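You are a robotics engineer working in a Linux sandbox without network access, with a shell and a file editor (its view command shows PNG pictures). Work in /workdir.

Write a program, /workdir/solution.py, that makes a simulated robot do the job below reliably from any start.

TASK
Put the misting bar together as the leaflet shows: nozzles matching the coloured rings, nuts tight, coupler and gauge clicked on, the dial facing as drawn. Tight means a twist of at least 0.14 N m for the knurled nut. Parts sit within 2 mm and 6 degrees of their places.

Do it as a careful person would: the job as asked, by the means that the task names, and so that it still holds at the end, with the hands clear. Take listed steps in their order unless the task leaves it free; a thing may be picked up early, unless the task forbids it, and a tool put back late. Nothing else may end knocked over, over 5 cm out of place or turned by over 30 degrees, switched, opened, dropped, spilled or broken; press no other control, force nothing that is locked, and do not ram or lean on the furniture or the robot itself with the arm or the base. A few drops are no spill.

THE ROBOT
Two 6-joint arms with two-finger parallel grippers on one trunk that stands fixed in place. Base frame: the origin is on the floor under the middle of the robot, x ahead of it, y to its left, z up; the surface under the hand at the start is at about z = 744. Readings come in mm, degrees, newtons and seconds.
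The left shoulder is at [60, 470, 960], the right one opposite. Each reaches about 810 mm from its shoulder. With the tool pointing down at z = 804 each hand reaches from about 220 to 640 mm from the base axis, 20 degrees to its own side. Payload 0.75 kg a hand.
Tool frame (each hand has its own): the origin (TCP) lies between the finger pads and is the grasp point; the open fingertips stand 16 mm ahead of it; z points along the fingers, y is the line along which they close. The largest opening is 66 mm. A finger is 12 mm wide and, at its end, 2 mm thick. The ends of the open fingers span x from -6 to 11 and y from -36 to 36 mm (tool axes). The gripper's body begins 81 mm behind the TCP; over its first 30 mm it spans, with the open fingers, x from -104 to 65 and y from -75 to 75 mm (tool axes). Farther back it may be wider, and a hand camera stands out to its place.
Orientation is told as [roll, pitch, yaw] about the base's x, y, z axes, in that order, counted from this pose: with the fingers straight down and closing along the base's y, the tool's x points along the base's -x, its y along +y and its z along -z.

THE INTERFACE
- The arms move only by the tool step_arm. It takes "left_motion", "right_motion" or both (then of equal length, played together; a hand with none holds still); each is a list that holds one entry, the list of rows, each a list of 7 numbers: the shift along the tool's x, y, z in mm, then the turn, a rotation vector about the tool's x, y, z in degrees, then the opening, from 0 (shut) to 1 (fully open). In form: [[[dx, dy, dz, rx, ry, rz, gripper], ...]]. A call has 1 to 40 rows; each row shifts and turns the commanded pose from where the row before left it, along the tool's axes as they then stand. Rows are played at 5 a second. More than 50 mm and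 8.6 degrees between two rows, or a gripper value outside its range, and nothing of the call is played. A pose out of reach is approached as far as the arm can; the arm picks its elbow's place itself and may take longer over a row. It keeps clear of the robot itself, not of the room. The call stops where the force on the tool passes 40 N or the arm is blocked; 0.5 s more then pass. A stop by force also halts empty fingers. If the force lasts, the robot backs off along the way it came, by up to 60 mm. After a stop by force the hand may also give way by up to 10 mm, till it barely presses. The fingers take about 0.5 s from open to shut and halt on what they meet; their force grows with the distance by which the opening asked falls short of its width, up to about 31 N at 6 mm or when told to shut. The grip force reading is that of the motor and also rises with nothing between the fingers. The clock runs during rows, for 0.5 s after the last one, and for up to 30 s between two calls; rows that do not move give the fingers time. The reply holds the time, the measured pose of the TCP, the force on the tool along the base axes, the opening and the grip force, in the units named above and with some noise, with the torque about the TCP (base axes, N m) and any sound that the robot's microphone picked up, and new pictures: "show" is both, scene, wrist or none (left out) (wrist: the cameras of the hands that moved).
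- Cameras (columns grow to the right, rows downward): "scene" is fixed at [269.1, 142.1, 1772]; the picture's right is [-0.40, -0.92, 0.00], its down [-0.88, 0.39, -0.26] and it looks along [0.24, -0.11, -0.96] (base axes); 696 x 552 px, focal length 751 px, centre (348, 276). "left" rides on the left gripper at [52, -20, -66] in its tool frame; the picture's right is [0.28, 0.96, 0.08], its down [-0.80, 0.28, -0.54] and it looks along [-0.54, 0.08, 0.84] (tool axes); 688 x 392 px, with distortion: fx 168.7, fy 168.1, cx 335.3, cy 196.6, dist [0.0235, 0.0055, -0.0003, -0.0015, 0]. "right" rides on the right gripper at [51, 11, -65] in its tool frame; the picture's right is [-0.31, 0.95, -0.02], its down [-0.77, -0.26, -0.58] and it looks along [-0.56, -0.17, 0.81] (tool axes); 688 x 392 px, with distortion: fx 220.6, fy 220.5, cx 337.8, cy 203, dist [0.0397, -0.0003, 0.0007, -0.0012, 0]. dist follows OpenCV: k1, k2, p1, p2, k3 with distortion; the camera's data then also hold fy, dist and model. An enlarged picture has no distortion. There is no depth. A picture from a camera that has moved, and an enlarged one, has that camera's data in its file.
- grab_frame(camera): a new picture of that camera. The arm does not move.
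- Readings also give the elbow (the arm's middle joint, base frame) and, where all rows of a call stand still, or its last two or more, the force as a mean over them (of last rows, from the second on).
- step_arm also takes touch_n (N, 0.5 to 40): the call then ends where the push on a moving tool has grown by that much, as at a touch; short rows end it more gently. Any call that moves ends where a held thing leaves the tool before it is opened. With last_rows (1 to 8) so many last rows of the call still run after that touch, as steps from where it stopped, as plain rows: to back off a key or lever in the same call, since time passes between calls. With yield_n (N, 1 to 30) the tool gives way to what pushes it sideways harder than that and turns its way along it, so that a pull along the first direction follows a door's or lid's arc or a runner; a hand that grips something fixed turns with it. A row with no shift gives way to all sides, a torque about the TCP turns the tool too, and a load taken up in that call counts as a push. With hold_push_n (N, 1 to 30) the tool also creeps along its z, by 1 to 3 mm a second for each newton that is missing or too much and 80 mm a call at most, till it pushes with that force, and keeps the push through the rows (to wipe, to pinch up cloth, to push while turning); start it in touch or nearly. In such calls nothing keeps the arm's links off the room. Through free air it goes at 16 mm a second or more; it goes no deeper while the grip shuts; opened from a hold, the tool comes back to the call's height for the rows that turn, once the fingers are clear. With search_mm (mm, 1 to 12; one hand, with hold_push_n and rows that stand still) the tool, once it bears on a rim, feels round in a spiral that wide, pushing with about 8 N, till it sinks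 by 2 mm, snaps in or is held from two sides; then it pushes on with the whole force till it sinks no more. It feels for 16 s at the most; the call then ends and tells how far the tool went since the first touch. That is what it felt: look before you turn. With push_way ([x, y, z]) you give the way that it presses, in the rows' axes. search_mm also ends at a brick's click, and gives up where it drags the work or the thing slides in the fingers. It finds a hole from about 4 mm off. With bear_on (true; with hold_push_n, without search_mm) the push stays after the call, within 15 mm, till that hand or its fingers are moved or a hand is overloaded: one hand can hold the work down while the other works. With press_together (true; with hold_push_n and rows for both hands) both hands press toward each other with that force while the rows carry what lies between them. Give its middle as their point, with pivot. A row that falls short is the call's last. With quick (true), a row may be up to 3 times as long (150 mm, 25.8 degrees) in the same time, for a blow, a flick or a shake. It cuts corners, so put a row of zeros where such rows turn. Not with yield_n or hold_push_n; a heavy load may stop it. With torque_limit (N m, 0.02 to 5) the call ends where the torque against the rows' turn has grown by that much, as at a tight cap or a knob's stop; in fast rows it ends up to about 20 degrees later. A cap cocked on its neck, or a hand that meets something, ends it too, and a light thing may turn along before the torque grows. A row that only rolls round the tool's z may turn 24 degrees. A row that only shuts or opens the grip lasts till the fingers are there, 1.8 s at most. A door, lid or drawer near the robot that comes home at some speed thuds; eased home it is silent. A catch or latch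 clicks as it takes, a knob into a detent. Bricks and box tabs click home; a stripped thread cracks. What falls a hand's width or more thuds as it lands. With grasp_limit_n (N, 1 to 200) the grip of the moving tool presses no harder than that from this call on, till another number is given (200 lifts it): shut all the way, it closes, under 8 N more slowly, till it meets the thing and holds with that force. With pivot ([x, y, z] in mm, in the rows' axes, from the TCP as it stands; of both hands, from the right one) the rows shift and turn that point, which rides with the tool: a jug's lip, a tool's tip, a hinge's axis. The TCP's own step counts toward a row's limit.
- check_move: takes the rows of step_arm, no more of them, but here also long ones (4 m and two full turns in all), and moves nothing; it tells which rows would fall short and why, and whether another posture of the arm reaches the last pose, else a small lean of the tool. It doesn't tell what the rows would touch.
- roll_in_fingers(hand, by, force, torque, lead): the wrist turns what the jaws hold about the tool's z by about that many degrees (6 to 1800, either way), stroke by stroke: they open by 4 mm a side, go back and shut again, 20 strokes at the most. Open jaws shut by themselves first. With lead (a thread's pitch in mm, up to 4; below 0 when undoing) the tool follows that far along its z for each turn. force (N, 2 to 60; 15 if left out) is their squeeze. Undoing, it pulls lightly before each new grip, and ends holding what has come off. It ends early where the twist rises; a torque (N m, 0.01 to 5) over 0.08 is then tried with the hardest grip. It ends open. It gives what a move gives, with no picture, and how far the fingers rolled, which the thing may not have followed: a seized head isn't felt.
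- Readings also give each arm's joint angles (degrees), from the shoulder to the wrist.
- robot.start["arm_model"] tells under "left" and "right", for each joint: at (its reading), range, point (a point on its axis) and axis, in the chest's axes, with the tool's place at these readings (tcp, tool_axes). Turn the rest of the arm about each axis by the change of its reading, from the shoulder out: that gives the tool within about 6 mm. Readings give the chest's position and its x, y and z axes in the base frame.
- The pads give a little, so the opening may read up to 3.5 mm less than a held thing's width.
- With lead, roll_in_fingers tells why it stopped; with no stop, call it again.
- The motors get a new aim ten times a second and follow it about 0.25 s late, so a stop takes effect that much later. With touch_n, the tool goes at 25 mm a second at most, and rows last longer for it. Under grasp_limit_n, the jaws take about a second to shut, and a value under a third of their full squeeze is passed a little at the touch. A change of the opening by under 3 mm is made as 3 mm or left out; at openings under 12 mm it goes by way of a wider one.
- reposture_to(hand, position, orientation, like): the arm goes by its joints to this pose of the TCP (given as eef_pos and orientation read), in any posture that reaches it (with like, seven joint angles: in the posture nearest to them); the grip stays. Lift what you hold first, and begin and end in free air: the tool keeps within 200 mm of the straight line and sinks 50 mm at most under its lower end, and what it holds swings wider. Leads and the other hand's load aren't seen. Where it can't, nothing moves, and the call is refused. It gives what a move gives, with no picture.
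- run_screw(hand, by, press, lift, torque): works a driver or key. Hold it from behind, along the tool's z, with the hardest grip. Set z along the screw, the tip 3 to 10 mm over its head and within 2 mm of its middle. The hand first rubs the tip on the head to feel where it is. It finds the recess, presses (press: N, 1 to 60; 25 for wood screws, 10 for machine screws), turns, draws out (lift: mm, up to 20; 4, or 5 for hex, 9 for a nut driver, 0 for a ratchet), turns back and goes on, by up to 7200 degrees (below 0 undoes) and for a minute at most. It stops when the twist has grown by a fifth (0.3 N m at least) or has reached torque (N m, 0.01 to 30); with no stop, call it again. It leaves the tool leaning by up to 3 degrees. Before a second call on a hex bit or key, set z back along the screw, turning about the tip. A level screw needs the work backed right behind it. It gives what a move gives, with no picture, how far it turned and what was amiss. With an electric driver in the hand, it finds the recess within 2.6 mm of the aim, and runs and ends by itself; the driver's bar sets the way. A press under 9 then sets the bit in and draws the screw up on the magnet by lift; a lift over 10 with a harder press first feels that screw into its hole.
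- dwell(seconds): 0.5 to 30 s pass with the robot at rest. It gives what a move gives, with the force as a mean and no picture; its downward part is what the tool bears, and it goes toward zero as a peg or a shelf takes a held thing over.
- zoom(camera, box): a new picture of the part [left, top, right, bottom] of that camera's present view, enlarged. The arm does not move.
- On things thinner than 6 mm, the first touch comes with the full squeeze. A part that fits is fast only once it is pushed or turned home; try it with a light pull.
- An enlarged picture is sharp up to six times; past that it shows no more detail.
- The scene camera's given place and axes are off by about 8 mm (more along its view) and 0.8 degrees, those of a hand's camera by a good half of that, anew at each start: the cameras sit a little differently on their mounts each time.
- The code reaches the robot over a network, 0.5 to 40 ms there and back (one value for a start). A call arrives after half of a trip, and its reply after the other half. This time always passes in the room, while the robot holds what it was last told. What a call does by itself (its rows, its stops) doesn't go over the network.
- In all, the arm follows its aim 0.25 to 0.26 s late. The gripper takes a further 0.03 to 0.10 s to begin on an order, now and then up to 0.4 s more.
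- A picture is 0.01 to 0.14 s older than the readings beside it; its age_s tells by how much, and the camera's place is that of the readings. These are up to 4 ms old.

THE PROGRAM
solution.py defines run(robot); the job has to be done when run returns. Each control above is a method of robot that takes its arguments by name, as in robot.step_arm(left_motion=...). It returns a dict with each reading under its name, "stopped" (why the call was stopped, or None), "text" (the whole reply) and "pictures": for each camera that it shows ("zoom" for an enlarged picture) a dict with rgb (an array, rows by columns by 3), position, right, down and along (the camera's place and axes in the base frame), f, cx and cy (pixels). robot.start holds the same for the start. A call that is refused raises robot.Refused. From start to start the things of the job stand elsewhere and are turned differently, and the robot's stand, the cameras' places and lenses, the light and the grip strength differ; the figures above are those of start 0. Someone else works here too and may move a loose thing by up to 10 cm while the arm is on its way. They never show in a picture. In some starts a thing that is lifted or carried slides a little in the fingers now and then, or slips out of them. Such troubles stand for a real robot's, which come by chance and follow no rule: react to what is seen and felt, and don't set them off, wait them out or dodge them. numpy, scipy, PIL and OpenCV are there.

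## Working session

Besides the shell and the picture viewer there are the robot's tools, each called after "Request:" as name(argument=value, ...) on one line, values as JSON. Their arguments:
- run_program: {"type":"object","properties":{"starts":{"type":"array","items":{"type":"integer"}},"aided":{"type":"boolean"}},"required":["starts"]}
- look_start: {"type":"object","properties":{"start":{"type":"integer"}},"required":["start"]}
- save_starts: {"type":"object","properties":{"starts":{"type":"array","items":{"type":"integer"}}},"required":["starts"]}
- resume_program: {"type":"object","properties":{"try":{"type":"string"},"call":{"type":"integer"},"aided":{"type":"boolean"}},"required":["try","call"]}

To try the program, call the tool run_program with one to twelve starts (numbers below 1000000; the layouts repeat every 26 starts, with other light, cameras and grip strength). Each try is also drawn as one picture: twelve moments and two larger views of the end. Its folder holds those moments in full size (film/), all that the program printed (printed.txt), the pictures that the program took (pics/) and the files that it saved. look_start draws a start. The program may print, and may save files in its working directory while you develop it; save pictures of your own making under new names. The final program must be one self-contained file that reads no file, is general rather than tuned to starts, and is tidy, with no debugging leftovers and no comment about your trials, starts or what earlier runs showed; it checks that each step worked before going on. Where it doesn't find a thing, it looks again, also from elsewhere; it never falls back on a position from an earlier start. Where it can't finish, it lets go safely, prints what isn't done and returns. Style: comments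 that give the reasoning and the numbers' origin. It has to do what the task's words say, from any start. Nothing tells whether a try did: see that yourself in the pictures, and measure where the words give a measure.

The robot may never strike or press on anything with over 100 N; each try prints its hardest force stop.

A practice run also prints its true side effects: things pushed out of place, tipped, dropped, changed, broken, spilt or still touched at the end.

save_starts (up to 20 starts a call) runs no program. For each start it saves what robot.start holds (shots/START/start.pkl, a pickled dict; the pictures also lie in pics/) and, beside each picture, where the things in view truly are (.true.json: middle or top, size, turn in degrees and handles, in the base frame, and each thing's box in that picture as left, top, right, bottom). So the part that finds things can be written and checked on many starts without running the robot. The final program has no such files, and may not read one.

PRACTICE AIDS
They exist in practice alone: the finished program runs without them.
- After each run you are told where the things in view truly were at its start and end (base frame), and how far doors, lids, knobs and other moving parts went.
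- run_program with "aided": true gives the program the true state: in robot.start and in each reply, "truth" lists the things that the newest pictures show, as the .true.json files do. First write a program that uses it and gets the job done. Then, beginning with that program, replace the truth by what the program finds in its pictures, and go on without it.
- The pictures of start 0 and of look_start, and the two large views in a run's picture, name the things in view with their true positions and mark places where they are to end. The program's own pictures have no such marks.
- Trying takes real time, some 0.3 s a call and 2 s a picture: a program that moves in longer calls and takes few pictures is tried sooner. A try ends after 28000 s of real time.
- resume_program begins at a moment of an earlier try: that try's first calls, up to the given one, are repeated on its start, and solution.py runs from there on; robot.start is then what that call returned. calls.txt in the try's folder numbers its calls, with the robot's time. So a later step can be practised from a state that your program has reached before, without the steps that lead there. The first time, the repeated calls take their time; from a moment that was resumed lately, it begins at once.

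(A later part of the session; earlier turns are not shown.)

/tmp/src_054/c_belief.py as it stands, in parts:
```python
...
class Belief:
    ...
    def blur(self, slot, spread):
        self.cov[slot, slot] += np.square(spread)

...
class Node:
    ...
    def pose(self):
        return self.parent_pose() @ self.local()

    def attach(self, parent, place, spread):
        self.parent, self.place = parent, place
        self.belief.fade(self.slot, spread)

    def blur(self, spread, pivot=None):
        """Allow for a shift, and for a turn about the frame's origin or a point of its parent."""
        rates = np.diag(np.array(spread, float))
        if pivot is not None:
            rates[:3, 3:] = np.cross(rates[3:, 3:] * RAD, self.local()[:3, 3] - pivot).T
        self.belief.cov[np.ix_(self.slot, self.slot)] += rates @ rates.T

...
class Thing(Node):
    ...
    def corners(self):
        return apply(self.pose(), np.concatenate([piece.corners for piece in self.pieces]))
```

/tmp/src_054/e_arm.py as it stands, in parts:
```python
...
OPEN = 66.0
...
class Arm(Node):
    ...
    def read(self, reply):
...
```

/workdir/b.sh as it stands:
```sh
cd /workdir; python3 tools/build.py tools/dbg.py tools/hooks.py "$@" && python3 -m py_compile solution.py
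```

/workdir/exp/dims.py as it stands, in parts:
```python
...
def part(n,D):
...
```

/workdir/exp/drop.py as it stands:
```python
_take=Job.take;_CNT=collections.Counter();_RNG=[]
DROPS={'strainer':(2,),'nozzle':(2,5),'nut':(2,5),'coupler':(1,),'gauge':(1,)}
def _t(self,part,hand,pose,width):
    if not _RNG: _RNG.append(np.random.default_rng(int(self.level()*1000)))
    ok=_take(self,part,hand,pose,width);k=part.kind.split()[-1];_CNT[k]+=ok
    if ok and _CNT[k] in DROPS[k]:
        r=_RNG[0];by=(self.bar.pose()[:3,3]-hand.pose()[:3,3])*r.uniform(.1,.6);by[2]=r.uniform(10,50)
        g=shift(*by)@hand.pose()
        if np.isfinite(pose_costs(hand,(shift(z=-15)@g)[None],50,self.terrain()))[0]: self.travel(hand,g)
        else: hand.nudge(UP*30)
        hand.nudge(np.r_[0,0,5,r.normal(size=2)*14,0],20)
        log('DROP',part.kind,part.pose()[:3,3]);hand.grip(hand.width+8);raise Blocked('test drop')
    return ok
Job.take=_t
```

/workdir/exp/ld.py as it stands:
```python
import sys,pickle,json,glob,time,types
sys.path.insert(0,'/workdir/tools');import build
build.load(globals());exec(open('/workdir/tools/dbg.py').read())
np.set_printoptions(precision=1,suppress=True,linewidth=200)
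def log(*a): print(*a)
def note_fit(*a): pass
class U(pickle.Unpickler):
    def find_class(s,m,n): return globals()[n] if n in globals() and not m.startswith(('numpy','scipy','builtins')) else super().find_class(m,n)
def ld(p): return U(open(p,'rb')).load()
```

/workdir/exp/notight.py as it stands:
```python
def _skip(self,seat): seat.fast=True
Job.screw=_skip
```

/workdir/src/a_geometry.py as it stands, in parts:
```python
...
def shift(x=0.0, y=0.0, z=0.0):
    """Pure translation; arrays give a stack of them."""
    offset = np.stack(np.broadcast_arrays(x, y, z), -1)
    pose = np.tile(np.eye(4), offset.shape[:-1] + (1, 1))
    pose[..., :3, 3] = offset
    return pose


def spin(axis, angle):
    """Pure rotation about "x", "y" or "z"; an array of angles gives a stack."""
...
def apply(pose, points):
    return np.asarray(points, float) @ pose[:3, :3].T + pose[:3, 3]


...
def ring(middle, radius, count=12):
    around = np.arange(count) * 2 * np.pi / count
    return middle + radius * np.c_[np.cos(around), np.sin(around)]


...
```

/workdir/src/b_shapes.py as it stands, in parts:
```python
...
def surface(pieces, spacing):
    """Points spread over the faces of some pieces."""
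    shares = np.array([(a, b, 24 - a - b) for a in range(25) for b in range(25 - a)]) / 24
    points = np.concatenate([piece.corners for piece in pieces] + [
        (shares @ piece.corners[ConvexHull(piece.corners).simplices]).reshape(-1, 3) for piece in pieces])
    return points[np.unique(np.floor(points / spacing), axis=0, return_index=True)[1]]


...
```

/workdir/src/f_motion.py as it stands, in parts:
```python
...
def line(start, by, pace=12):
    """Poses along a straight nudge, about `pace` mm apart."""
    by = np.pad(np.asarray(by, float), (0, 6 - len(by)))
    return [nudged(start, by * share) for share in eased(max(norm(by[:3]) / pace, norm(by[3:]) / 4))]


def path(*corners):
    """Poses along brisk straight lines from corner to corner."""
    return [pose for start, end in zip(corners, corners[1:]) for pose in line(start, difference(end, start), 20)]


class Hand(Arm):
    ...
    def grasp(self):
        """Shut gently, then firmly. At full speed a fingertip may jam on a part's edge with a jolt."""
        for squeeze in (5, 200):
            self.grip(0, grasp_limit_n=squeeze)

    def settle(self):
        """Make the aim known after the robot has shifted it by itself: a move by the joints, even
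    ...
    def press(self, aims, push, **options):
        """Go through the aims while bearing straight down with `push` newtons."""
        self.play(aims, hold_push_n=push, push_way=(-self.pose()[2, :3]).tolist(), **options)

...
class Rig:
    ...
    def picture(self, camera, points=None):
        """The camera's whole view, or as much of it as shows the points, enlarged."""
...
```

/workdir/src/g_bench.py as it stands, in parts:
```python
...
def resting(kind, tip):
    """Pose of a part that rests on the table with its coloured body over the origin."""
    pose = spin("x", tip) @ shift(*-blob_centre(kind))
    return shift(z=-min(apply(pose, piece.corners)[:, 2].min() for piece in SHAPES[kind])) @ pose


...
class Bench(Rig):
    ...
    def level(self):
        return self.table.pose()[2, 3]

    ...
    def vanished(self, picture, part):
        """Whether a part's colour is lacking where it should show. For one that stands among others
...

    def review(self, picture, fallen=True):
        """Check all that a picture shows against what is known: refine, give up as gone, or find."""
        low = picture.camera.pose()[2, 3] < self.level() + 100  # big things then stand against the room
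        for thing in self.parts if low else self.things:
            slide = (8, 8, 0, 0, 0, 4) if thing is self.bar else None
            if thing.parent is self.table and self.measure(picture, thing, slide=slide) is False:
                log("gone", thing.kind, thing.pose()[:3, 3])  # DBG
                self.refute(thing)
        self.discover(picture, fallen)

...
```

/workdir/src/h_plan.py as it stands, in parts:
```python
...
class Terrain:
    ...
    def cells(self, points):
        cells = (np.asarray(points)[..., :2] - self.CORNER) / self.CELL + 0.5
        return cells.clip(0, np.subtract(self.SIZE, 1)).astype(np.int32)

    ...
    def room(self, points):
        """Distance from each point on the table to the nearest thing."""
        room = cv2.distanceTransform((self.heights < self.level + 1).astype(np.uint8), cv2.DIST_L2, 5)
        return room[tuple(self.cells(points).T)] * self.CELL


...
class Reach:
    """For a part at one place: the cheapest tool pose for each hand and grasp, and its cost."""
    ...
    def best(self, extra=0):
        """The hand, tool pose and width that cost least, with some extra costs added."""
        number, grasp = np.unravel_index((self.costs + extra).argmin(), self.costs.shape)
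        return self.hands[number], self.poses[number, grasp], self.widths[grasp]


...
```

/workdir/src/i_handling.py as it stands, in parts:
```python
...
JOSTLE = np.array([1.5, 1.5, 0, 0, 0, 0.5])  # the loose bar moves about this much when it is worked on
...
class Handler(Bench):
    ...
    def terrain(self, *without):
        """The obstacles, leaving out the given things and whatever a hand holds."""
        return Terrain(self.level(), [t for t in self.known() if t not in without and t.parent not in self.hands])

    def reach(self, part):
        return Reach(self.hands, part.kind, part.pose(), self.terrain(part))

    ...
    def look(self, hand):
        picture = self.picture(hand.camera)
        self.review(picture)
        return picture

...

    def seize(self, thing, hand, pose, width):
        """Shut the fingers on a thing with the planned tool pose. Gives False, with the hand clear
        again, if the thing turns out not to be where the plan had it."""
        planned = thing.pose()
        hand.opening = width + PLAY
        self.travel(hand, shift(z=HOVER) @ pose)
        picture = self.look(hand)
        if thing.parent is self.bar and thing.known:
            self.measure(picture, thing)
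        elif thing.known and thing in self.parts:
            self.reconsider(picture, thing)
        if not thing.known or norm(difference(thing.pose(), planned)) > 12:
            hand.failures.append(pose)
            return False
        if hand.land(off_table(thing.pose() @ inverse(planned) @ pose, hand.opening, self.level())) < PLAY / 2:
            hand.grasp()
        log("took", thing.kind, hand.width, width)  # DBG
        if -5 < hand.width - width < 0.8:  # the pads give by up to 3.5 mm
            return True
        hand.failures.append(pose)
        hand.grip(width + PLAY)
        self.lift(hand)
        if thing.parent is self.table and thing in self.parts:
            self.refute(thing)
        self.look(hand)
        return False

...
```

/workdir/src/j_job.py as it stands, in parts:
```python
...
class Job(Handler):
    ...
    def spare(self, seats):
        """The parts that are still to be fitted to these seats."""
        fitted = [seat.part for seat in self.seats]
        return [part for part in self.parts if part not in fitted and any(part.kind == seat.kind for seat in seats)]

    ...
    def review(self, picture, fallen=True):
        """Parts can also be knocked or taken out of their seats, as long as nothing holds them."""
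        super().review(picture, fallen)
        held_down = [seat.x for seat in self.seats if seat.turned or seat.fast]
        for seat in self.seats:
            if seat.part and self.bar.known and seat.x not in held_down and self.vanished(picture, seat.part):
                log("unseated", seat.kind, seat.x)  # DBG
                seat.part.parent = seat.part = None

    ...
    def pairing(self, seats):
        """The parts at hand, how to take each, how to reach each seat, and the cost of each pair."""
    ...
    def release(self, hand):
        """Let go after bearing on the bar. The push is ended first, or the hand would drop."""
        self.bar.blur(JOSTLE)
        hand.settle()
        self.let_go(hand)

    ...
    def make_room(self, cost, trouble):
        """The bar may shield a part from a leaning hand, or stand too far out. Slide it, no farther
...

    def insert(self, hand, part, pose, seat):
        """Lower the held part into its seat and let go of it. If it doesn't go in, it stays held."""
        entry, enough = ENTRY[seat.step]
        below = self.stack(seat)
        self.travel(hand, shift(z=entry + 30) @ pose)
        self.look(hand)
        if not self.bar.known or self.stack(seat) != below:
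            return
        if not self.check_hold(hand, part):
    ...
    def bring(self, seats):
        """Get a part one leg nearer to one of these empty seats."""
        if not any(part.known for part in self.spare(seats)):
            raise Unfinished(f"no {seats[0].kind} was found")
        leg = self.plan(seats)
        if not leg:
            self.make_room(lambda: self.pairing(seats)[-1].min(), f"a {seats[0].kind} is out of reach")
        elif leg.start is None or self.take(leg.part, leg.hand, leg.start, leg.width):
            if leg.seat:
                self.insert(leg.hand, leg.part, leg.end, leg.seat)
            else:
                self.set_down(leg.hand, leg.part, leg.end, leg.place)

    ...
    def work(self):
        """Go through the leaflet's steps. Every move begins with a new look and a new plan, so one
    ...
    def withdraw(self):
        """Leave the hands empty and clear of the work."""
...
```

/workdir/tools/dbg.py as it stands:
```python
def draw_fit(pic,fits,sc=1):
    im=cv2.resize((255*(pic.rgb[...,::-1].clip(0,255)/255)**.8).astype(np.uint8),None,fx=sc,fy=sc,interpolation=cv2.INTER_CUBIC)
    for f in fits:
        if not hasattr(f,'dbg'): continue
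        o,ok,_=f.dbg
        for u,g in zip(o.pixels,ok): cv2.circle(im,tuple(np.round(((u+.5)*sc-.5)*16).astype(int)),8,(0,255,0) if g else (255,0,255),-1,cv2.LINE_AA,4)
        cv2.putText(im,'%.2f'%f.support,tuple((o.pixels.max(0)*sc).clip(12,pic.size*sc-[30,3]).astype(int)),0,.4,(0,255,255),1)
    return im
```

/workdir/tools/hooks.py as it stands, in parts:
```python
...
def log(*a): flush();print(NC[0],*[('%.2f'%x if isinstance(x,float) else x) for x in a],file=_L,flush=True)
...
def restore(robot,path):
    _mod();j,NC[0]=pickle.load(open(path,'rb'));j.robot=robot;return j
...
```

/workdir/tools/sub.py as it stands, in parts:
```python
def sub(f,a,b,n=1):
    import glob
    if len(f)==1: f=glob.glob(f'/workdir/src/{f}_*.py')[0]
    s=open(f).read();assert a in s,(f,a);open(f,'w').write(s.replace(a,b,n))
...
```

View /workdir/runs/073_start2065/d0387.jpg

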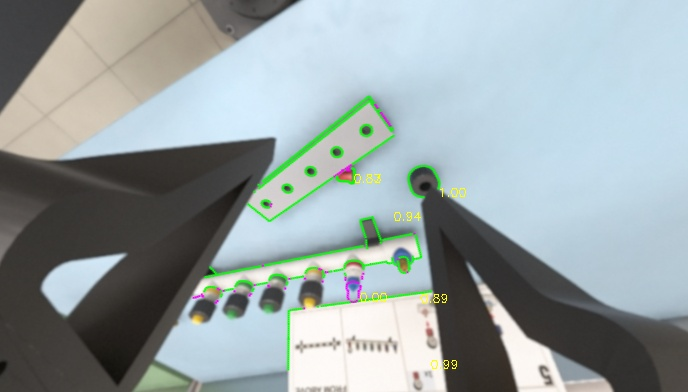

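```bash
cd /workdir && cat > exp/t_jolt.py <<'E'
import glob,re,numpy as np
np.set_printoptions(precision=1,suppress=True,linewidth=200)
num=lambda s:[float(x) for x in re.findall(r'-?\d+\.?\d*',s)]
R=[]
for f in sorted(glob.glob('runs/06[5-9]_*/log.txt')+glob.glob('runs/07*_*/log.txt')):
    L=open(f).read().split('\n');S=[];el=0
    for i,l in enumerate(L):
        if '  land ' in l: el=num(l)[-2]
        if '  sink' in l: S.append(num(l.split('sink')[1]))
        elif 'inserted' in l:
            if 'nut' in l and len(S)>2:
                nxt=' '.join(L[i+1:i+5]);R.append((f,l,np.array(S),'unseated' in nxt and 'nozzle' in nxt,el))
            S=[]
        elif 'landed' in l: S=[]
print(len(R),sum(r[3] for r in R))
rows=[]
for f,l,S,u,el in R:
    k=np.where(S[:,2]>3.5)[0]
    if not len(k) or k[-1]==len(S)-1: continue
    k=k[-1]
    rows.append((np.hypot(*S[k,:2]),S[k,2],np.hypot(*S[k+1,:2]),np.hypot(*S[-1,9:11]),el,u,f,l))
a=np.array([r[:6] for r in rows],float)
for t in (.6,.8,1,1.2,1.4,1.6): print(t,(a[:,0]>t).sum(),a[a[:,0]>t,5].sum(), (a[:,2]>t).sum(),a[a[:,2]>t,5].sum())
for r in rows:
    if r[5] or r[0]>1.3 or r[3]>11: print(np.array(r[:6],float),r[6][5:-8],r[7])
print(np.percentile(a[:,1],[0,10,50,90,100]))
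for lo,hi in ((0,50),(50,60),(60,70),(70,90),(90,180)):
    m=(a[:,4]>=lo)&(a[:,4]<hi);print(lo,hi,m.sum(),np.round(np.percentile(a[m,0],[50,90]),2) if m.any() else '')
E
python3 exp/t_jolt.py
```

```text
361 4
0.6 227 4.0 173 4.0
0.8 166 4.0 117 4.0
1 109 3.0 75 3.0
1.2 75 2.0 54 3.0
1.4 45 2.0 38 2.0
1.6 31 1.0 25 2.0
[1.2 6.2 1.7 4.  2.3 1. ] 065_start1049 342 inserted nut 0 0.18
[1.5 4.5 1.2 6.8 2.3 0. ] 065_start1077 344 inserted nut 120 -0.29
[2.7 6.4 1.4 1.1 4.5 0. ] 065_start1077 396 inserted nut -60 -0.50
[1.7 6.7 0.4 1.3 5.5 0. ] 065_start1077 426 inserted nut -120 0.34
[ 1.2  5.6  1.  11.6  7.8  0. ] 065_start1078 530 inserted nut 60 0.12
[ 1.   5.6  1.3 12.9  8.5  0. ] 065_start1081 471 inserted nut -60 0.45
[1.5 6.5 1.6 5.9 3.4 1. ] 065_start1091 299 inserted nut -120 -0.26
[2.5 4.9 2.4 5.1 3.  0. ] 065_start127 352 inserted nut 60 0.28
[ 0.4  7.2  0.7 11.6  3.5  0. ] 065_start127 406 inserted nut 0 2.13
[1.4 5.3 0.4 8.6 5.3 0. ] 068_start2003 375 inserted nut 60 0.29
[ 1.3 10.7  2.1  6.6  5.3  0. ] 068_start2004 367 inserted nut -120 0.06
[1.8 9.3 3.5 2.9 6.1 0. ] 068_start2005 350 inserted nut 120 0.47
[ 1.3  9.9  2.  10.   5.5  0. ] 068_start2005 403 inserted nut 60 -0.21
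[1.6 5.2 1.4 1.7 5.7 0. ] 068_start2005 432 inserted nut 0 -0.59
[ 0.9  4.5  0.9 16.9  8.2  0. ] 068_start2006 417 inserted nut -60 0.57
[1.9 6.9 0.7 4.7 5.3 0. ] 068_start2009 414 inserted nut 0 0.19
[2.6 6.8 1.8 6.7 6.9 0. ] 069_start2011 355 inserted nut 0 -0.60
[ 0.8  6.2  0.5 17.4  5.7  0. ] 069_start2011 411 inserted nut -60 0.29
[ 1.9  7.3  1.6 13.9  4.7  0. ] 069_start2012 335 inserted nut -60 0.83
[ 0.6  8.2  0.4 11.7  6.2  0. ] 069_start2012 361 inserted nut 120 0.19
[ 1.8  7.9  2.2 16.4 11.6  0. ] 069_start2014 378 inserted nut 60 0.02
[ 0.5  6.5  1.5 14.8  3.3  0. ] 069_start2015 298 inserted nut 120 -0.13
[1.3 7.1 1.2 6.5 7.  0. ] 069_start2015 322 inserted nut 60 0.37
[ 1.7  4.8  1.8 14.   6.4  0. ] 069_start2015 374 inserted nut -120 0.00
[1.6 8.9 0.6 1.7 8.2 0. ] 069_start2015 400 inserted nut -60 -0.03
[ 1.6  8.4  0.4 13.4  2.5  0. ] 069_start2016 381 inserted nut -120 -0.06
[ 1.3  3.9  1.1 11.2  2.7  0. ] 069_start2017 314 inserted nut 120 -0.35
[ 2.2  8.9  1.6 14.6  3.8  0. ] 069_start2017 342 inserted nut 60 0.24
[ 1.5  4.4  1.1 17.   6.8  0. ] 069_start2017 394 inserted nut -120 0.56
[1.4 7.7 1.3 6.2 4.1 0. ] 069_start2017 453 inserted nut -60 0.83
[ 1.   6.6  0.5 16.4  6.3  0. ] 069_start2019 412 inserted nut 60 -0.09
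[1.6 6.5 0.6 1.  4.5 0. ] 069_start2020 291 inserted nut -120 0.44
[1.4 6.2 1.3 4.  9.5 0. ] 069_start2020 346 inserted nut 0 0.46
[ 1.4  4.   1.   3.7 60.9  0. ] 070_start2022 334 inserted nut 120 0.14
[ 1.6  4.6  0.7  1.  55.6  0. ] 070_start2022 360 inserted nut 60 -0.33
[ 2.2  6.9  0.1 13.5 51.   0. ] 070_start2022 412 inserted nut -60 0.37
[ 2.2  8.7  0.5  0.5 57.   0. ] 070_start2023 437 inserted nut 60 -0.02
[ 2.2  4.9  1.3 17.8 52.2  0. ] 070_start2023 464 inserted nut 0 0.94
[ 1.4  4.8  0.6 17.6 48.3  0. ] 070_start2023 492 inserted nut -60 0.39
[ 1.5  5.6  1.5  4.2 59.2  0. ] 070_start2026 343 inserted nut 120 -0.90
[ 1.3  7.2  0.6  2.7 52.3  0. ] 070_start2028 390 inserted nut 0 -0.16
[ 1.8  4.5  1.2  5.1 55.3  0. ] 070_start2030 392 inserted nut -60 0.35
[ 1.8  8.8  2.5  9.  55.4  0. ] 070_start2031 435 inserted nut 0 0.10
[ 2.3  9.6  3.  11.5 73.7  0. ] 070_start2033 286 inserted nut 120 0.16
[ 0.9  4.   0.8 17.1 61.2  1. ] 071_start1086 398 inserted nut 0 -0.15
[ 1.7  8.3  1.4  3.9 56.   0. ] 071_start2023 367 inserted nut 120 0.37
[ 2.1  8.9  1.8  2.9 56.3  0. ] 071_start2023 395 inserted nut 60 0.56
[ 1.   4.2  0.4 11.5 45.9  0. ] 071_start2023 446 inserted nut -60 -0.17
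[ 1.3  6.8  0.6  6.2 60.2  0. ] 071_start2027 305 inserted nut -120 0.45
[ 1.9  9.1  2.2 12.3 55.2  0. ] 071_start2027 330 inserted nut -60 -1.01
[ 2.3  6.   0.4 11.7 55.1  0. ] 071_start2027 411 inserted nut 60 -0.62
[ 1.4  8.4  1.1  6.1 58.1  0. ] 071_start2034 318 inserted nut 60 0.18
[ 0.9  7.2  0.9 15.4 54.1  0. ] 071_start2034 369 inserted nut -120 0.07
[ 1.4  4.   0.6  3.  50.2  0. ] 071_start2034 396 inserted nut -60 -0.22
[ 1.4  5.9  0.3  1.7 58.3  0. ] 071_start2036 339 inserted nut -120 0.07
[ 1.9  5.1  2.1 10.2 51.1  0. ] 071_start2036 365 inserted nut 60 0.01
[ 1.1  4.9  0.8 16.1 54.9  0. ] 071_start2036 393 inserted nut 0 -0.28
[ 1.3  6.8  1.2  7.2 83.4  0. ] 071_start2036 437 inserted nut -60 0.00
[ 2.4  9.1  3.4 16.1 83.7  0. ] 071_start2038 373 inserted nut 60 0.60
[ 2.2  5.2  1.4 12.1 61.4  0. ] 071_start2041 296 inserted nut 120 0.12
[ 1.3  6.   1.   1.6 64.3  0. ] 073_start2054 311 inserted nut 120 0.17
[ 1.4  7.5  0.8  8.9 63.7  0. ] 073_start2055 341 inserted nut 0 0.09
[ 1.4  7.9  0.2  5.1 56.1  0. ] 073_start2056 314 inserted nut 60 0.04
[ 1.6  3.7  1.  13.6 55.4  0. ] 073_start2056 409 inserted nut -60 -0.06
[ 1.5  5.5  0.9  7.3 60.6  0. ] 073_start2058 335 inserted nut 60 -0.07
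[ 0.2  8.8  1.1 13.8 53.5  0. ] 073_start2061 341 inserted nut 120 0.83
[ 1.4  5.1  1.7  9.  59.1  0. ] 073_start2061 393 inserted nut 0 -0.21
[ 1.6  8.   0.9 15.4 60.7  0. ] 073_start2062 324 inserted nut 120 0.16
[ 1.3  5.6  1.7  9.4 56.5  0. ] 073_start2062 377 inserted nut 60 -0.04
[ 1.1  8.5  1.7 14.7 78.6  0. ] 073_start2062 453 inserted nut -60 -0.25
[ 2.6  5.5  2.5 10.  66.8  0. ] 073_start2063 339 inserted nut 0 0.22
[ 1.8  4.5  1.3 14.9 76.2  0. ] 073_start2064 456 inserted nut 120 1.36
[ 1.8  4.3  1.3 12.3 57.   1. ] 073_start2065 373 inserted nut -60 -0.58
[ 3.6  4.3  6.2  7.9 10.7]
0 50 183 [0.7 1.4]
50 60 96 [0.8 1.7]
60 70 47 [0.7 1.4]
70 90 28 [0.6 1.5]
90 180 3 [0.4 0.7]
```

```bash
cd /workdir && cat src/a_geometry.py | sed -n 1,101p; cat > exp/t_clear.py <<'E'
exec(open('exp/ld.py').read())
def log(*a): pass
import multiprocessing as mp
def one(a):
    f,seed=a;j=ld(f)[0];r=np.random.default_rng(seed);out=[]
    for _ in range(6):
        seat=j.seats[5+r.integers(5)];part=seat.part;old=(part.parent,part.place);seat.part=None
        ter=j.terrain(part);pts=surface(part.pieces,2)
        src=apply(j.bar.pose(),(seat.x,0,0))[:2];d=spin('z',r.uniform(0,360))[:2,0];rot=spin('z',r.uniform(0,360))@resting(part.kind,99.5)
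        def hit(p):
            w=apply(shift(*p,j.level())@rot,pts);c=ter.cells(w);return (ter.heights[c[:,0],c[:,1]]>j.level()+1).any()
        p=src+d*r.uniform(30,70)
        if not hit(p):
            d=spin('z',r.uniform(0,360))[:2,0]
            for k in range(120):
                if hit(p+d): break
                p=p+d
            if k<119:
                part.parent=j.table;part.place=shift(*p)@rot
                c=j.reach(part).costs.min()
                mid=part.corners().mean(0)[:2];ways=ring(0,25);way=ways[ter.room(mid+ways).argmax()]
                cs=[Reach(j.hands,'nut',shift(*mid+way*s,j.level()),ter).costs.min() for s in (0,.1,.2,.3)]
                part.place=shift(*way)@part.place
                out.append((c,*cs,j.reach(part).costs.min(),ter.room(mid[None])[0],*p))
        part.parent,part.place=old;seat.part=part
    return out
fs=sorted(glob.glob('runs/07[13]_*/p20.pkl'))
with mp.Pool(4) as P: a=np.array(sum(P.map(one,[(f,s+10*i) for i,f in enumerate(fs) for s in range(2)]),[]))
ok=np.isfinite(a)
print(len(a),ok[:,0].mean());b=a[~ok[:,0]];print(np.isfinite(b).mean(0)*100);print(b[:40])
E
time python3 exp/t_clear.py
```

```text
"""Put the misting bar together as its leaflet shows: a strainer, the nozzle of the ring's colour and a
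tight nut on each of the five ports, then the coupler and the gauge clicked onto their stubs.

All things are found and measured by fitting their outlines to the pictures, and the same fits tell
how the arms and cameras truly stand. Each move is planned from the newest look, checked by sight,
touch or sound, and made anew if it didn't work.
"""

import collections
import contextlib
import functools
import itertools

import cv2
import numpy as np
from scipy.optimize import linear_sum_assignment
from scipy.spatial import ConvexHull
from scipy.spatial.transform import Rotation

# ----------------------------------------------------------------------------------------------
# Geometry. Lengths are in mm, angles in degrees, poses are 4x4 matrices (or stacks of them).
# ----------------------------------------------------------------------------------------------

RAD = np.pi / 180
UP = np.array([0.0, 0.0, 1.0])
norm = np.linalg.norm


def shift(x=0.0, y=0.0, z=0.0):
    """Pure translation; arrays give a stack of them."""
    offset = np.stack(np.broadcast_arrays(x, y, z), -1)
    pose = np.tile(np.eye(4), offset.shape[:-1] + (1, 1))
    pose[..., :3, 3] = offset
    return pose


def spin(axis, angle):
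    """Pure rotation about "x", "y" or "z"; an array of angles gives a stack."""
    angle = np.asarray(angle, float) * RAD
    i, j = {"x": (1, 2), "y": (2, 0), "z": (0, 1)}[axis]
    pose = np.tile(np.eye(4), angle.shape + (1, 1))
    pose[..., i, i] = pose[..., j, j] = np.cos(angle)
    pose[..., j, i] = np.sin(angle)
    pose[..., i, j] = -np.sin(angle)
    return pose


def frame(axes, origin):
    pose = np.eye(4)
    pose[:3, :3], pose[:3, 3] = axes, origin
    return pose


def inverse(pose):
    return np.linalg.inv(pose)


def apply(pose, points):
    return np.asarray(points, float) @ pose[:3, :3].T + pose[:3, 3]


def turn(vector):
    """Rotation matrix of a rotation vector."""
    return cv2.Rodrigues(np.asarray(vector, float) * RAD)[0]


def turn_vector(axes):
    return Rotation.from_matrix(axes).as_rotvec(degrees=True)


def nudged(pose, by):
    """The pose shifted by by[:3] and turned by by[3:] about its own origin (outer axes)."""
    return frame(turn(by[3:]) @ pose[:3, :3], pose[:3, 3] + by[:3])


def difference(goal, pose):
    """The nudge that takes pose to goal."""
    return np.r_[goal[:3, 3] - pose[:3, 3], turn_vector(goal[:3, :3] @ pose[:3, :3].T)]


def ring(middle, radius, count=12):
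    around = np.arange(count) * 2 * np.pi / count
    return middle + radius * np.c_[np.cos(around), np.sin(around)]


def heading(vector):
    return np.arctan2(vector[..., 1], vector[..., 0]) / RAD


def wrap(angle):
    return (angle + 180) % 360 - 180


def angle_between(a, b):
    return np.arctan2(norm(np.cross(a, b)), np.dot(a, b)) / RAD


def aligning(a, b):
    """Smallest rotation vector that takes direction a to direction b."""
    axis = np.cross(a, b)
    return axis / max(norm(axis), 1e-9) * angle_between(a, b)
104 0.3269230769230769
[  0.   37.1  42.9  44.3  48.6  68.6 100.  100.  100. ]
[[   inf    inf    inf    inf    inf    0.2   13.8  465.6 -209.4]
 [   inf    inf    8.5    2.9    1.5    2.    12.6  510.1 -171. ]
 [   inf    inf    inf    inf    inf    0.4   13.5  455.9  105.4]
 [   inf    inf    inf    inf    inf    inf   12.3  525.9  -35.4]
 [   inf    inf    inf    inf    inf    inf   13.5  548.1   22.9]
 [   inf    0.4    0.4    0.4    0.     0.    12.   427.6   99.1]
 [   inf    1.2    1.2    0.6    0.2    0.2   10.5  496.6  -56.6]
 [   inf    inf    inf    inf    inf    inf   13.5  531.1   20.5]
 [   inf    inf    inf    inf    inf    inf   12.   528.7   -6.4]
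 [   inf    inf    inf    inf    inf    4.8   11.4  532.3  -27. ]
 [   inf    3.6    1.     0.4    0.4    0.5   11.1  436.4   64.6]
 [   inf    1.     1.     0.4    0.3    0.2   11.4  418.5  120. ]
 [   inf    inf    inf    inf    inf    2.1   12.   568.8  226.1]
 [   inf    inf    inf    inf    6.2    2.2    9.   563.5  211.6]
 [   inf    inf    inf    inf    inf    5.3   12.   504.5   76.8]
 [   inf    3.5    1.3    0.9    0.6    0.2   10.5  473.4  241.6]
 [   inf    6.     3.1    2.5    2.1    2.1   10.5  521.5  242.1]
 [   inf    3.3    1.2    0.7    0.6    0.4    9.3  472.7 -137. ]
 [   inf    inf    inf    inf    inf    4.3    9.   523.5 -119.6]
 [   inf    inf    inf    inf    inf    inf   13.8  547.3  -40.7]
 [   inf    1.2    0.6    0.6    0.2    0.2   12.9  477.2 -100. ]
 [   inf    inf    inf    inf    inf    inf   12.   575.5   35.8]
 [   inf    inf    inf    inf    inf    inf   12.9  570.1   36.9]
 [   inf    inf    inf    inf    inf    inf   10.5  574.    19.2]
 [   inf    3.     1.     1.     0.4    0.6    9.   459.9  177.2]
 [   inf    inf    inf    inf    inf    0.4   10.5  487.9  225.2]
 [   inf    1.2    1.2    1.1    1.1    1.1   12.9  496.8  210.2]
 [   inf    3.2    1.2    0.6    0.5    0.4   10.5  481.5 -129.4]
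 [   inf    inf    4.     1.     0.4    0.2    9.   427.8   78.1]
 [   inf    inf    inf    inf    inf    inf    9.   531.6 -127.2]
 [   inf    inf    inf    inf    inf    5.2   12.   514.1   55.2]
 [   inf    inf    inf    inf    inf    inf   10.5  506.7    1.4]
 [   inf    inf    inf    inf    inf    4.5   12.   558.2  -93.5]
 [   inf    inf    inf    inf    inf    1.5   12.   548.5  168.9]
 [   inf    1.6    0.9    0.7    0.5    0.3   12.   489.5   17.8]
 [   inf    inf    inf    inf    inf    inf   12.   539.2  -60.1]
 [   inf    inf    inf    inf    inf    3.8   13.5  550.1  169.1]
 [   inf    inf    1.2    1.1    0.6    0.4    9.   527.3 -115.1]
 [   inf    inf    inf    inf    inf    inf   13.5  575.  -104.7]
 [   inf    inf    inf    inf    3.1    0.3   12.   529.6 -187.2]]
real	0m30.569s
user	0m58.112s
sys	0m1.292s
```

```bash
cd /workdir && cp -r src keep/src_073 && cat tools/sub.py && python3 - <<'E'
import sys;sys.path.insert(0,'tools')
from sub import *
sub('i','''    def seize(self, thing, hand, pose, width):
''','''    def seize(self, thing, hand, pose, width, slack=1.5):
''')
sub('i','''        if -5 < hand.width - width < 0.8:  # the pads give by up to 3.5 mm''','''        if -3.5 - slack < hand.width - width < 0.8:  # the pads give by up to 3.5 mm''')
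sub('j','''    def insert(self, hand, part, pose, seat):''','''    def pull_clear(self, part):
        """A part that has rolled against something may leave no room for a proper grasp. Pinch it from
        any side, as if it were a nut, and draw it into the open. Gives whether that was tried."""
        if part.parent is not self.table or any(map(self.held_by, self.hands)):
            return False
        middle, ways, room = part.corners().mean(0)[:2], ring(0, 25), self.terrain(part).room
        way = ways[room(middle + ways).argmax()]
        reach = Reach(self.hands, "nut", shift(*middle + way / 5, self.level()), self.terrain())
        if room(middle) > 20 or np.isinf(reach.costs.min()) or np.isfinite(self.reach(part).costs.min()):
            return False
        hand, pose, width = reach.best()
        log("PULL", part.kind, middle, way, hand.side, reach.costs.min())  # DBG
        if self.seize(part, hand, pose, width, slack=22):
            hand.press(line(hand.aim, way, 3), 3)
            part.parent = None
            self.release(hand)
            self.look(hand)
        return True

    def insert(self, hand, part, pose, seat):''')
sub('j','''        if not leg:
            self.make_room(lambda: self.pairing(seats)[-1].min(), f"a {seats[0].kind} is out of reach")
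''','''        if not leg:
            if not any(map(self.pull_clear, self.spare(seats))):
                self.make_room(lambda: self.pairing(seats)[-1].min(), f"a {seats[0].kind} is out of reach")
''')
sub('g','''        low = picture.camera.pose()[2, 3] < self.level() + 100  # big things then stand against the room
        for thing in self.parts if low else self.things:
''','''        for thing in self.things if self.overlooks(picture) else self.parts:
''')
sub('g','''    def review(self, picture, fallen=True):''','''    def overlooks(self, picture):
        """Whether a picture is taken from high enough to show big things against the table, not the room."""
        return picture.camera.pose()[2, 3] > self.level() + 100

    def review(self, picture, fallen=True):''')
sub('j','''        for seat in self.seats:
            if seat.part and self.bar.known and seat.x not in held_down and self.vanished(picture, seat.part):''','''        for seat in self.seats if self.bar.known and self.overlooks(picture) else ():
            if seat.part and seat.x not in held_down and self.vanished(picture, seat.part):''')
E
cat > exp/x20.py <<'E'
def run(robot):
    job=restore(robot,'/workdir/runs/073_start2065/p20.pkl');NC[0]=387
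    for h in job.hands: h.read(robot.start);h.opening=OPEN;h.settle()
    nuts=sorted([p for p in job.parts if p.kind=='nut'],key=lambda p:p.pose()[1,3])
    for s,n in zip(job.seats[11:15],nuts): n.attach(job.bar,s.place,s.spread);s.part=n;s.tried=True
    s=job.seats[5];s.part.parent=s.part=None;job.bar.blur(3*JOSTLE)
    try: job.work()
    except Unfinished as t: print(t)
    job.withdraw()
    print([(s.kind,s.x) for s in job.seats if not s.done])
E
bash b.sh exp/notight.py exp/x20.py; python3 - <<'E'
import os;os.chdir('/workdir')
exec(open('exp/ld.py').read())
j=ld('runs/073_start2065/p20.pkl')[0]
print([(p.pose()[:2,3]) for p in j.parts if p.kind=='nut'])
E
```

```text
def sub(f,a,b,n=1):
    import glob
    if len(f)==1: f=glob.glob(f'/workdir/src/{f}_*.py')[0]
    s=open(f).read();assert a in s,(f,a);open(f,'w').write(s.replace(a,b,n))
def between(f,a,z,b):
    import glob
    if len(f)==1: f=glob.glob(f'/workdir/src/{f}_*.py')[0]
    s=open(f).read();i=s.index(a);j=s.index(z,i+1) if z else len(s);open(f,'w').write(s[:i]+b+s[j:])
[array([ 400.3, -254.2]), array([ 387.8, -187.7]), array([ 445.6, -392.1]), array([ 404.1, -553.3]), array([469.9, 168.5])]
```

Request:
resume_program(try="073_start2065", call=387)

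```text
start 2065: the program ran to its end; ended at 1079 s after 205 calls; force stops 0; side effects: none; picture: runs/074_start2065/film.png
truly, at the start (base frame, mm): misting bar middle [514.0, -76.0, 768.0], turned -102.0 degrees; strainer middle [354.0, -57.0, 754.0], turned 24.0 degrees; red nozzle middle [567.0, -302.0, 745.0], turned -141.0 degrees; strainer middle [412.0, 229.0, 754.0], turned 36.0 degrees; yellow nozzle middle [297.0, 68.0, 745.0], turned -52.0 degrees; strainer middle [589.0, 180.0, 754.0], turned 89.0 degrees; green nozzle middle [563.0, -474.0, 745.0], turned 28.0 degrees; strainer middle [651.0, 171.0, 754.0], turned 57.0 degrees; green nozzle middle [330.0, -311.0, 745.0], turned 101.0 degrees; strainer middle [323.0, 105.0, 754.0], turned -120.0 degrees; yellow nozzle middle [641.0, -345.0, 745.0], turned 180.0 degrees; knurled nut middle [393.0, -184.0, 747.0], turned 138.0 degrees; knurled nut middle [474.0, 173.0, 747.0], turned 124.0 degrees; knurled nut middle [406.0, -250.0, 747.0], turned -125.0 degrees; knurled nut middle [411.0, -548.0, 747.0], turned 171.0 degrees; knurled nut middle [451.0, -387.0, 747.0], turned 104.0 degrees
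truly, at the end (base frame, mm): misting bar middle [510.0, -77.0, 768.0], turned -103.0 degrees; red nozzle middle [537.0, 39.0, 818.0], turned -113.0 degrees; yellow nozzle middle [483.0, -194.0, 818.0], turned 143.0 degrees; green nozzle middle [496.0, -135.0, 818.0], turned -82.0 degrees; green nozzle middle [510.0, -77.0, 818.0], turned -146.0 degrees; yellow nozzle middle [524.0, -19.0, 818.0], turned -174.0 degrees; knurled nut middle [483.0, -194.0, 811.0], turned 34.0 degrees; knurled nut middle [538.0, 39.0, 811.0], turned 104.0 degrees; knurled nut middle [496.0, -136.0, 811.0], turned 131.0 degrees; knurled nut middle [524.0, -19.0, 811.0], turned 164.0 degrees; knurled nut middle [510.0, -77.0, 811.0], turned 101.0 degrees; hose coupler middle [553.0, 106.0, 805.0], turned 114.0 degrees; pressure gauge middle [467.0, -260.0, 816.0], turned -103.0 degrees
[]
```

```bash
cd /workdir && grep -v "  land \|  sink" runs/074_start2065/log.txt | head -40 | cut -c1-170
```

```text
391   see scene red0.18/55
392   see scene red0.12/58
393   see scene 
394   see scene red0.15/66
395   see scene red0.11/59
396   see scene 
397   see scene red0.13/62
399   see left bar0.88/969 lea0.99/356 rac0.94/636 nut1.00/93 red0.00/73 +red0.87/56 red0.83/56
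399 PULL red nozzle [418.2  91.4] [25.  0.] left 0.40
401   see left bar0.82/297 lea0.86/93 rac0.77/305 red0.92/66 nut1.00/38
404   landed 0 [ 2.1 -1.2  1.6 -0.3  0.  -0.4]
406 took red nozzle 22.00 31.60
411   see left bar0.75/250 lea0.94/83 rac0.74/190 +red1.00/71 red1.00/71
411 LEG red nozzle [445.   98.4] right cost 6.3 to -120 lean [42. 55.]
415   see right bar0.88/142 rac0.77/267 red0.98/55 nut1.00/71
418   landed 0 [-0.5 -0.3  0.1  0.1 -0.5  0. ]
420 took red nozzle 12.20 13.50
424   see right bar0.61/45 lea0.74/264
425   see right red1.00/54
428   landed 0 [ 0.5  0.8  3.4  0.2  0.1 -0.1]
430 inserted red nozzle -120 -0.04
433   see right bar0.80/62 lea0.77/230
434   see right red0.97/73
434 seated True [-0.1 -0.5  0.2  0.7  0.4  0. ]
434 LEG nut [469.8 168.5] left cost 0.7 to -120 lean [25. 25.]
437   see left nut1.00/118
440   landed 0 [ 1.  -0.5  0.3 -0.2  0.4 -0.6]
442 took nut 30.70 31.60
445   see left bar0.94/937 lea0.91/307 cou0.98/122
446   see left nut0.92/75
449   landed 0 [ 1.5 -1.   1.8 -0.6 -0.6 -0.3]
457 inserted nut -120 -0.48
460   see left bar0.95/920 lea0.95/337 cou0.85/99
461   see left nut0.91/116
461 seated True [-0.2  0.1 -0.2 -0.3  0.5  0. ]
461 SAVED p25
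461 SAVED p30
461 LEG coupler [ 516.  -404.3] right cost 7.4 to [ 310.  -141.7  748.8] lean [0.7 0. ]
464   see right cou0.97/140
467   landed 0 [ 0.1 -0.1 -0.8 -0.  -0.2  0. ]
```

```bash
cd /workdir && bash b.sh exp/notight.py exp/drop.py
```

```text
(no output)
```

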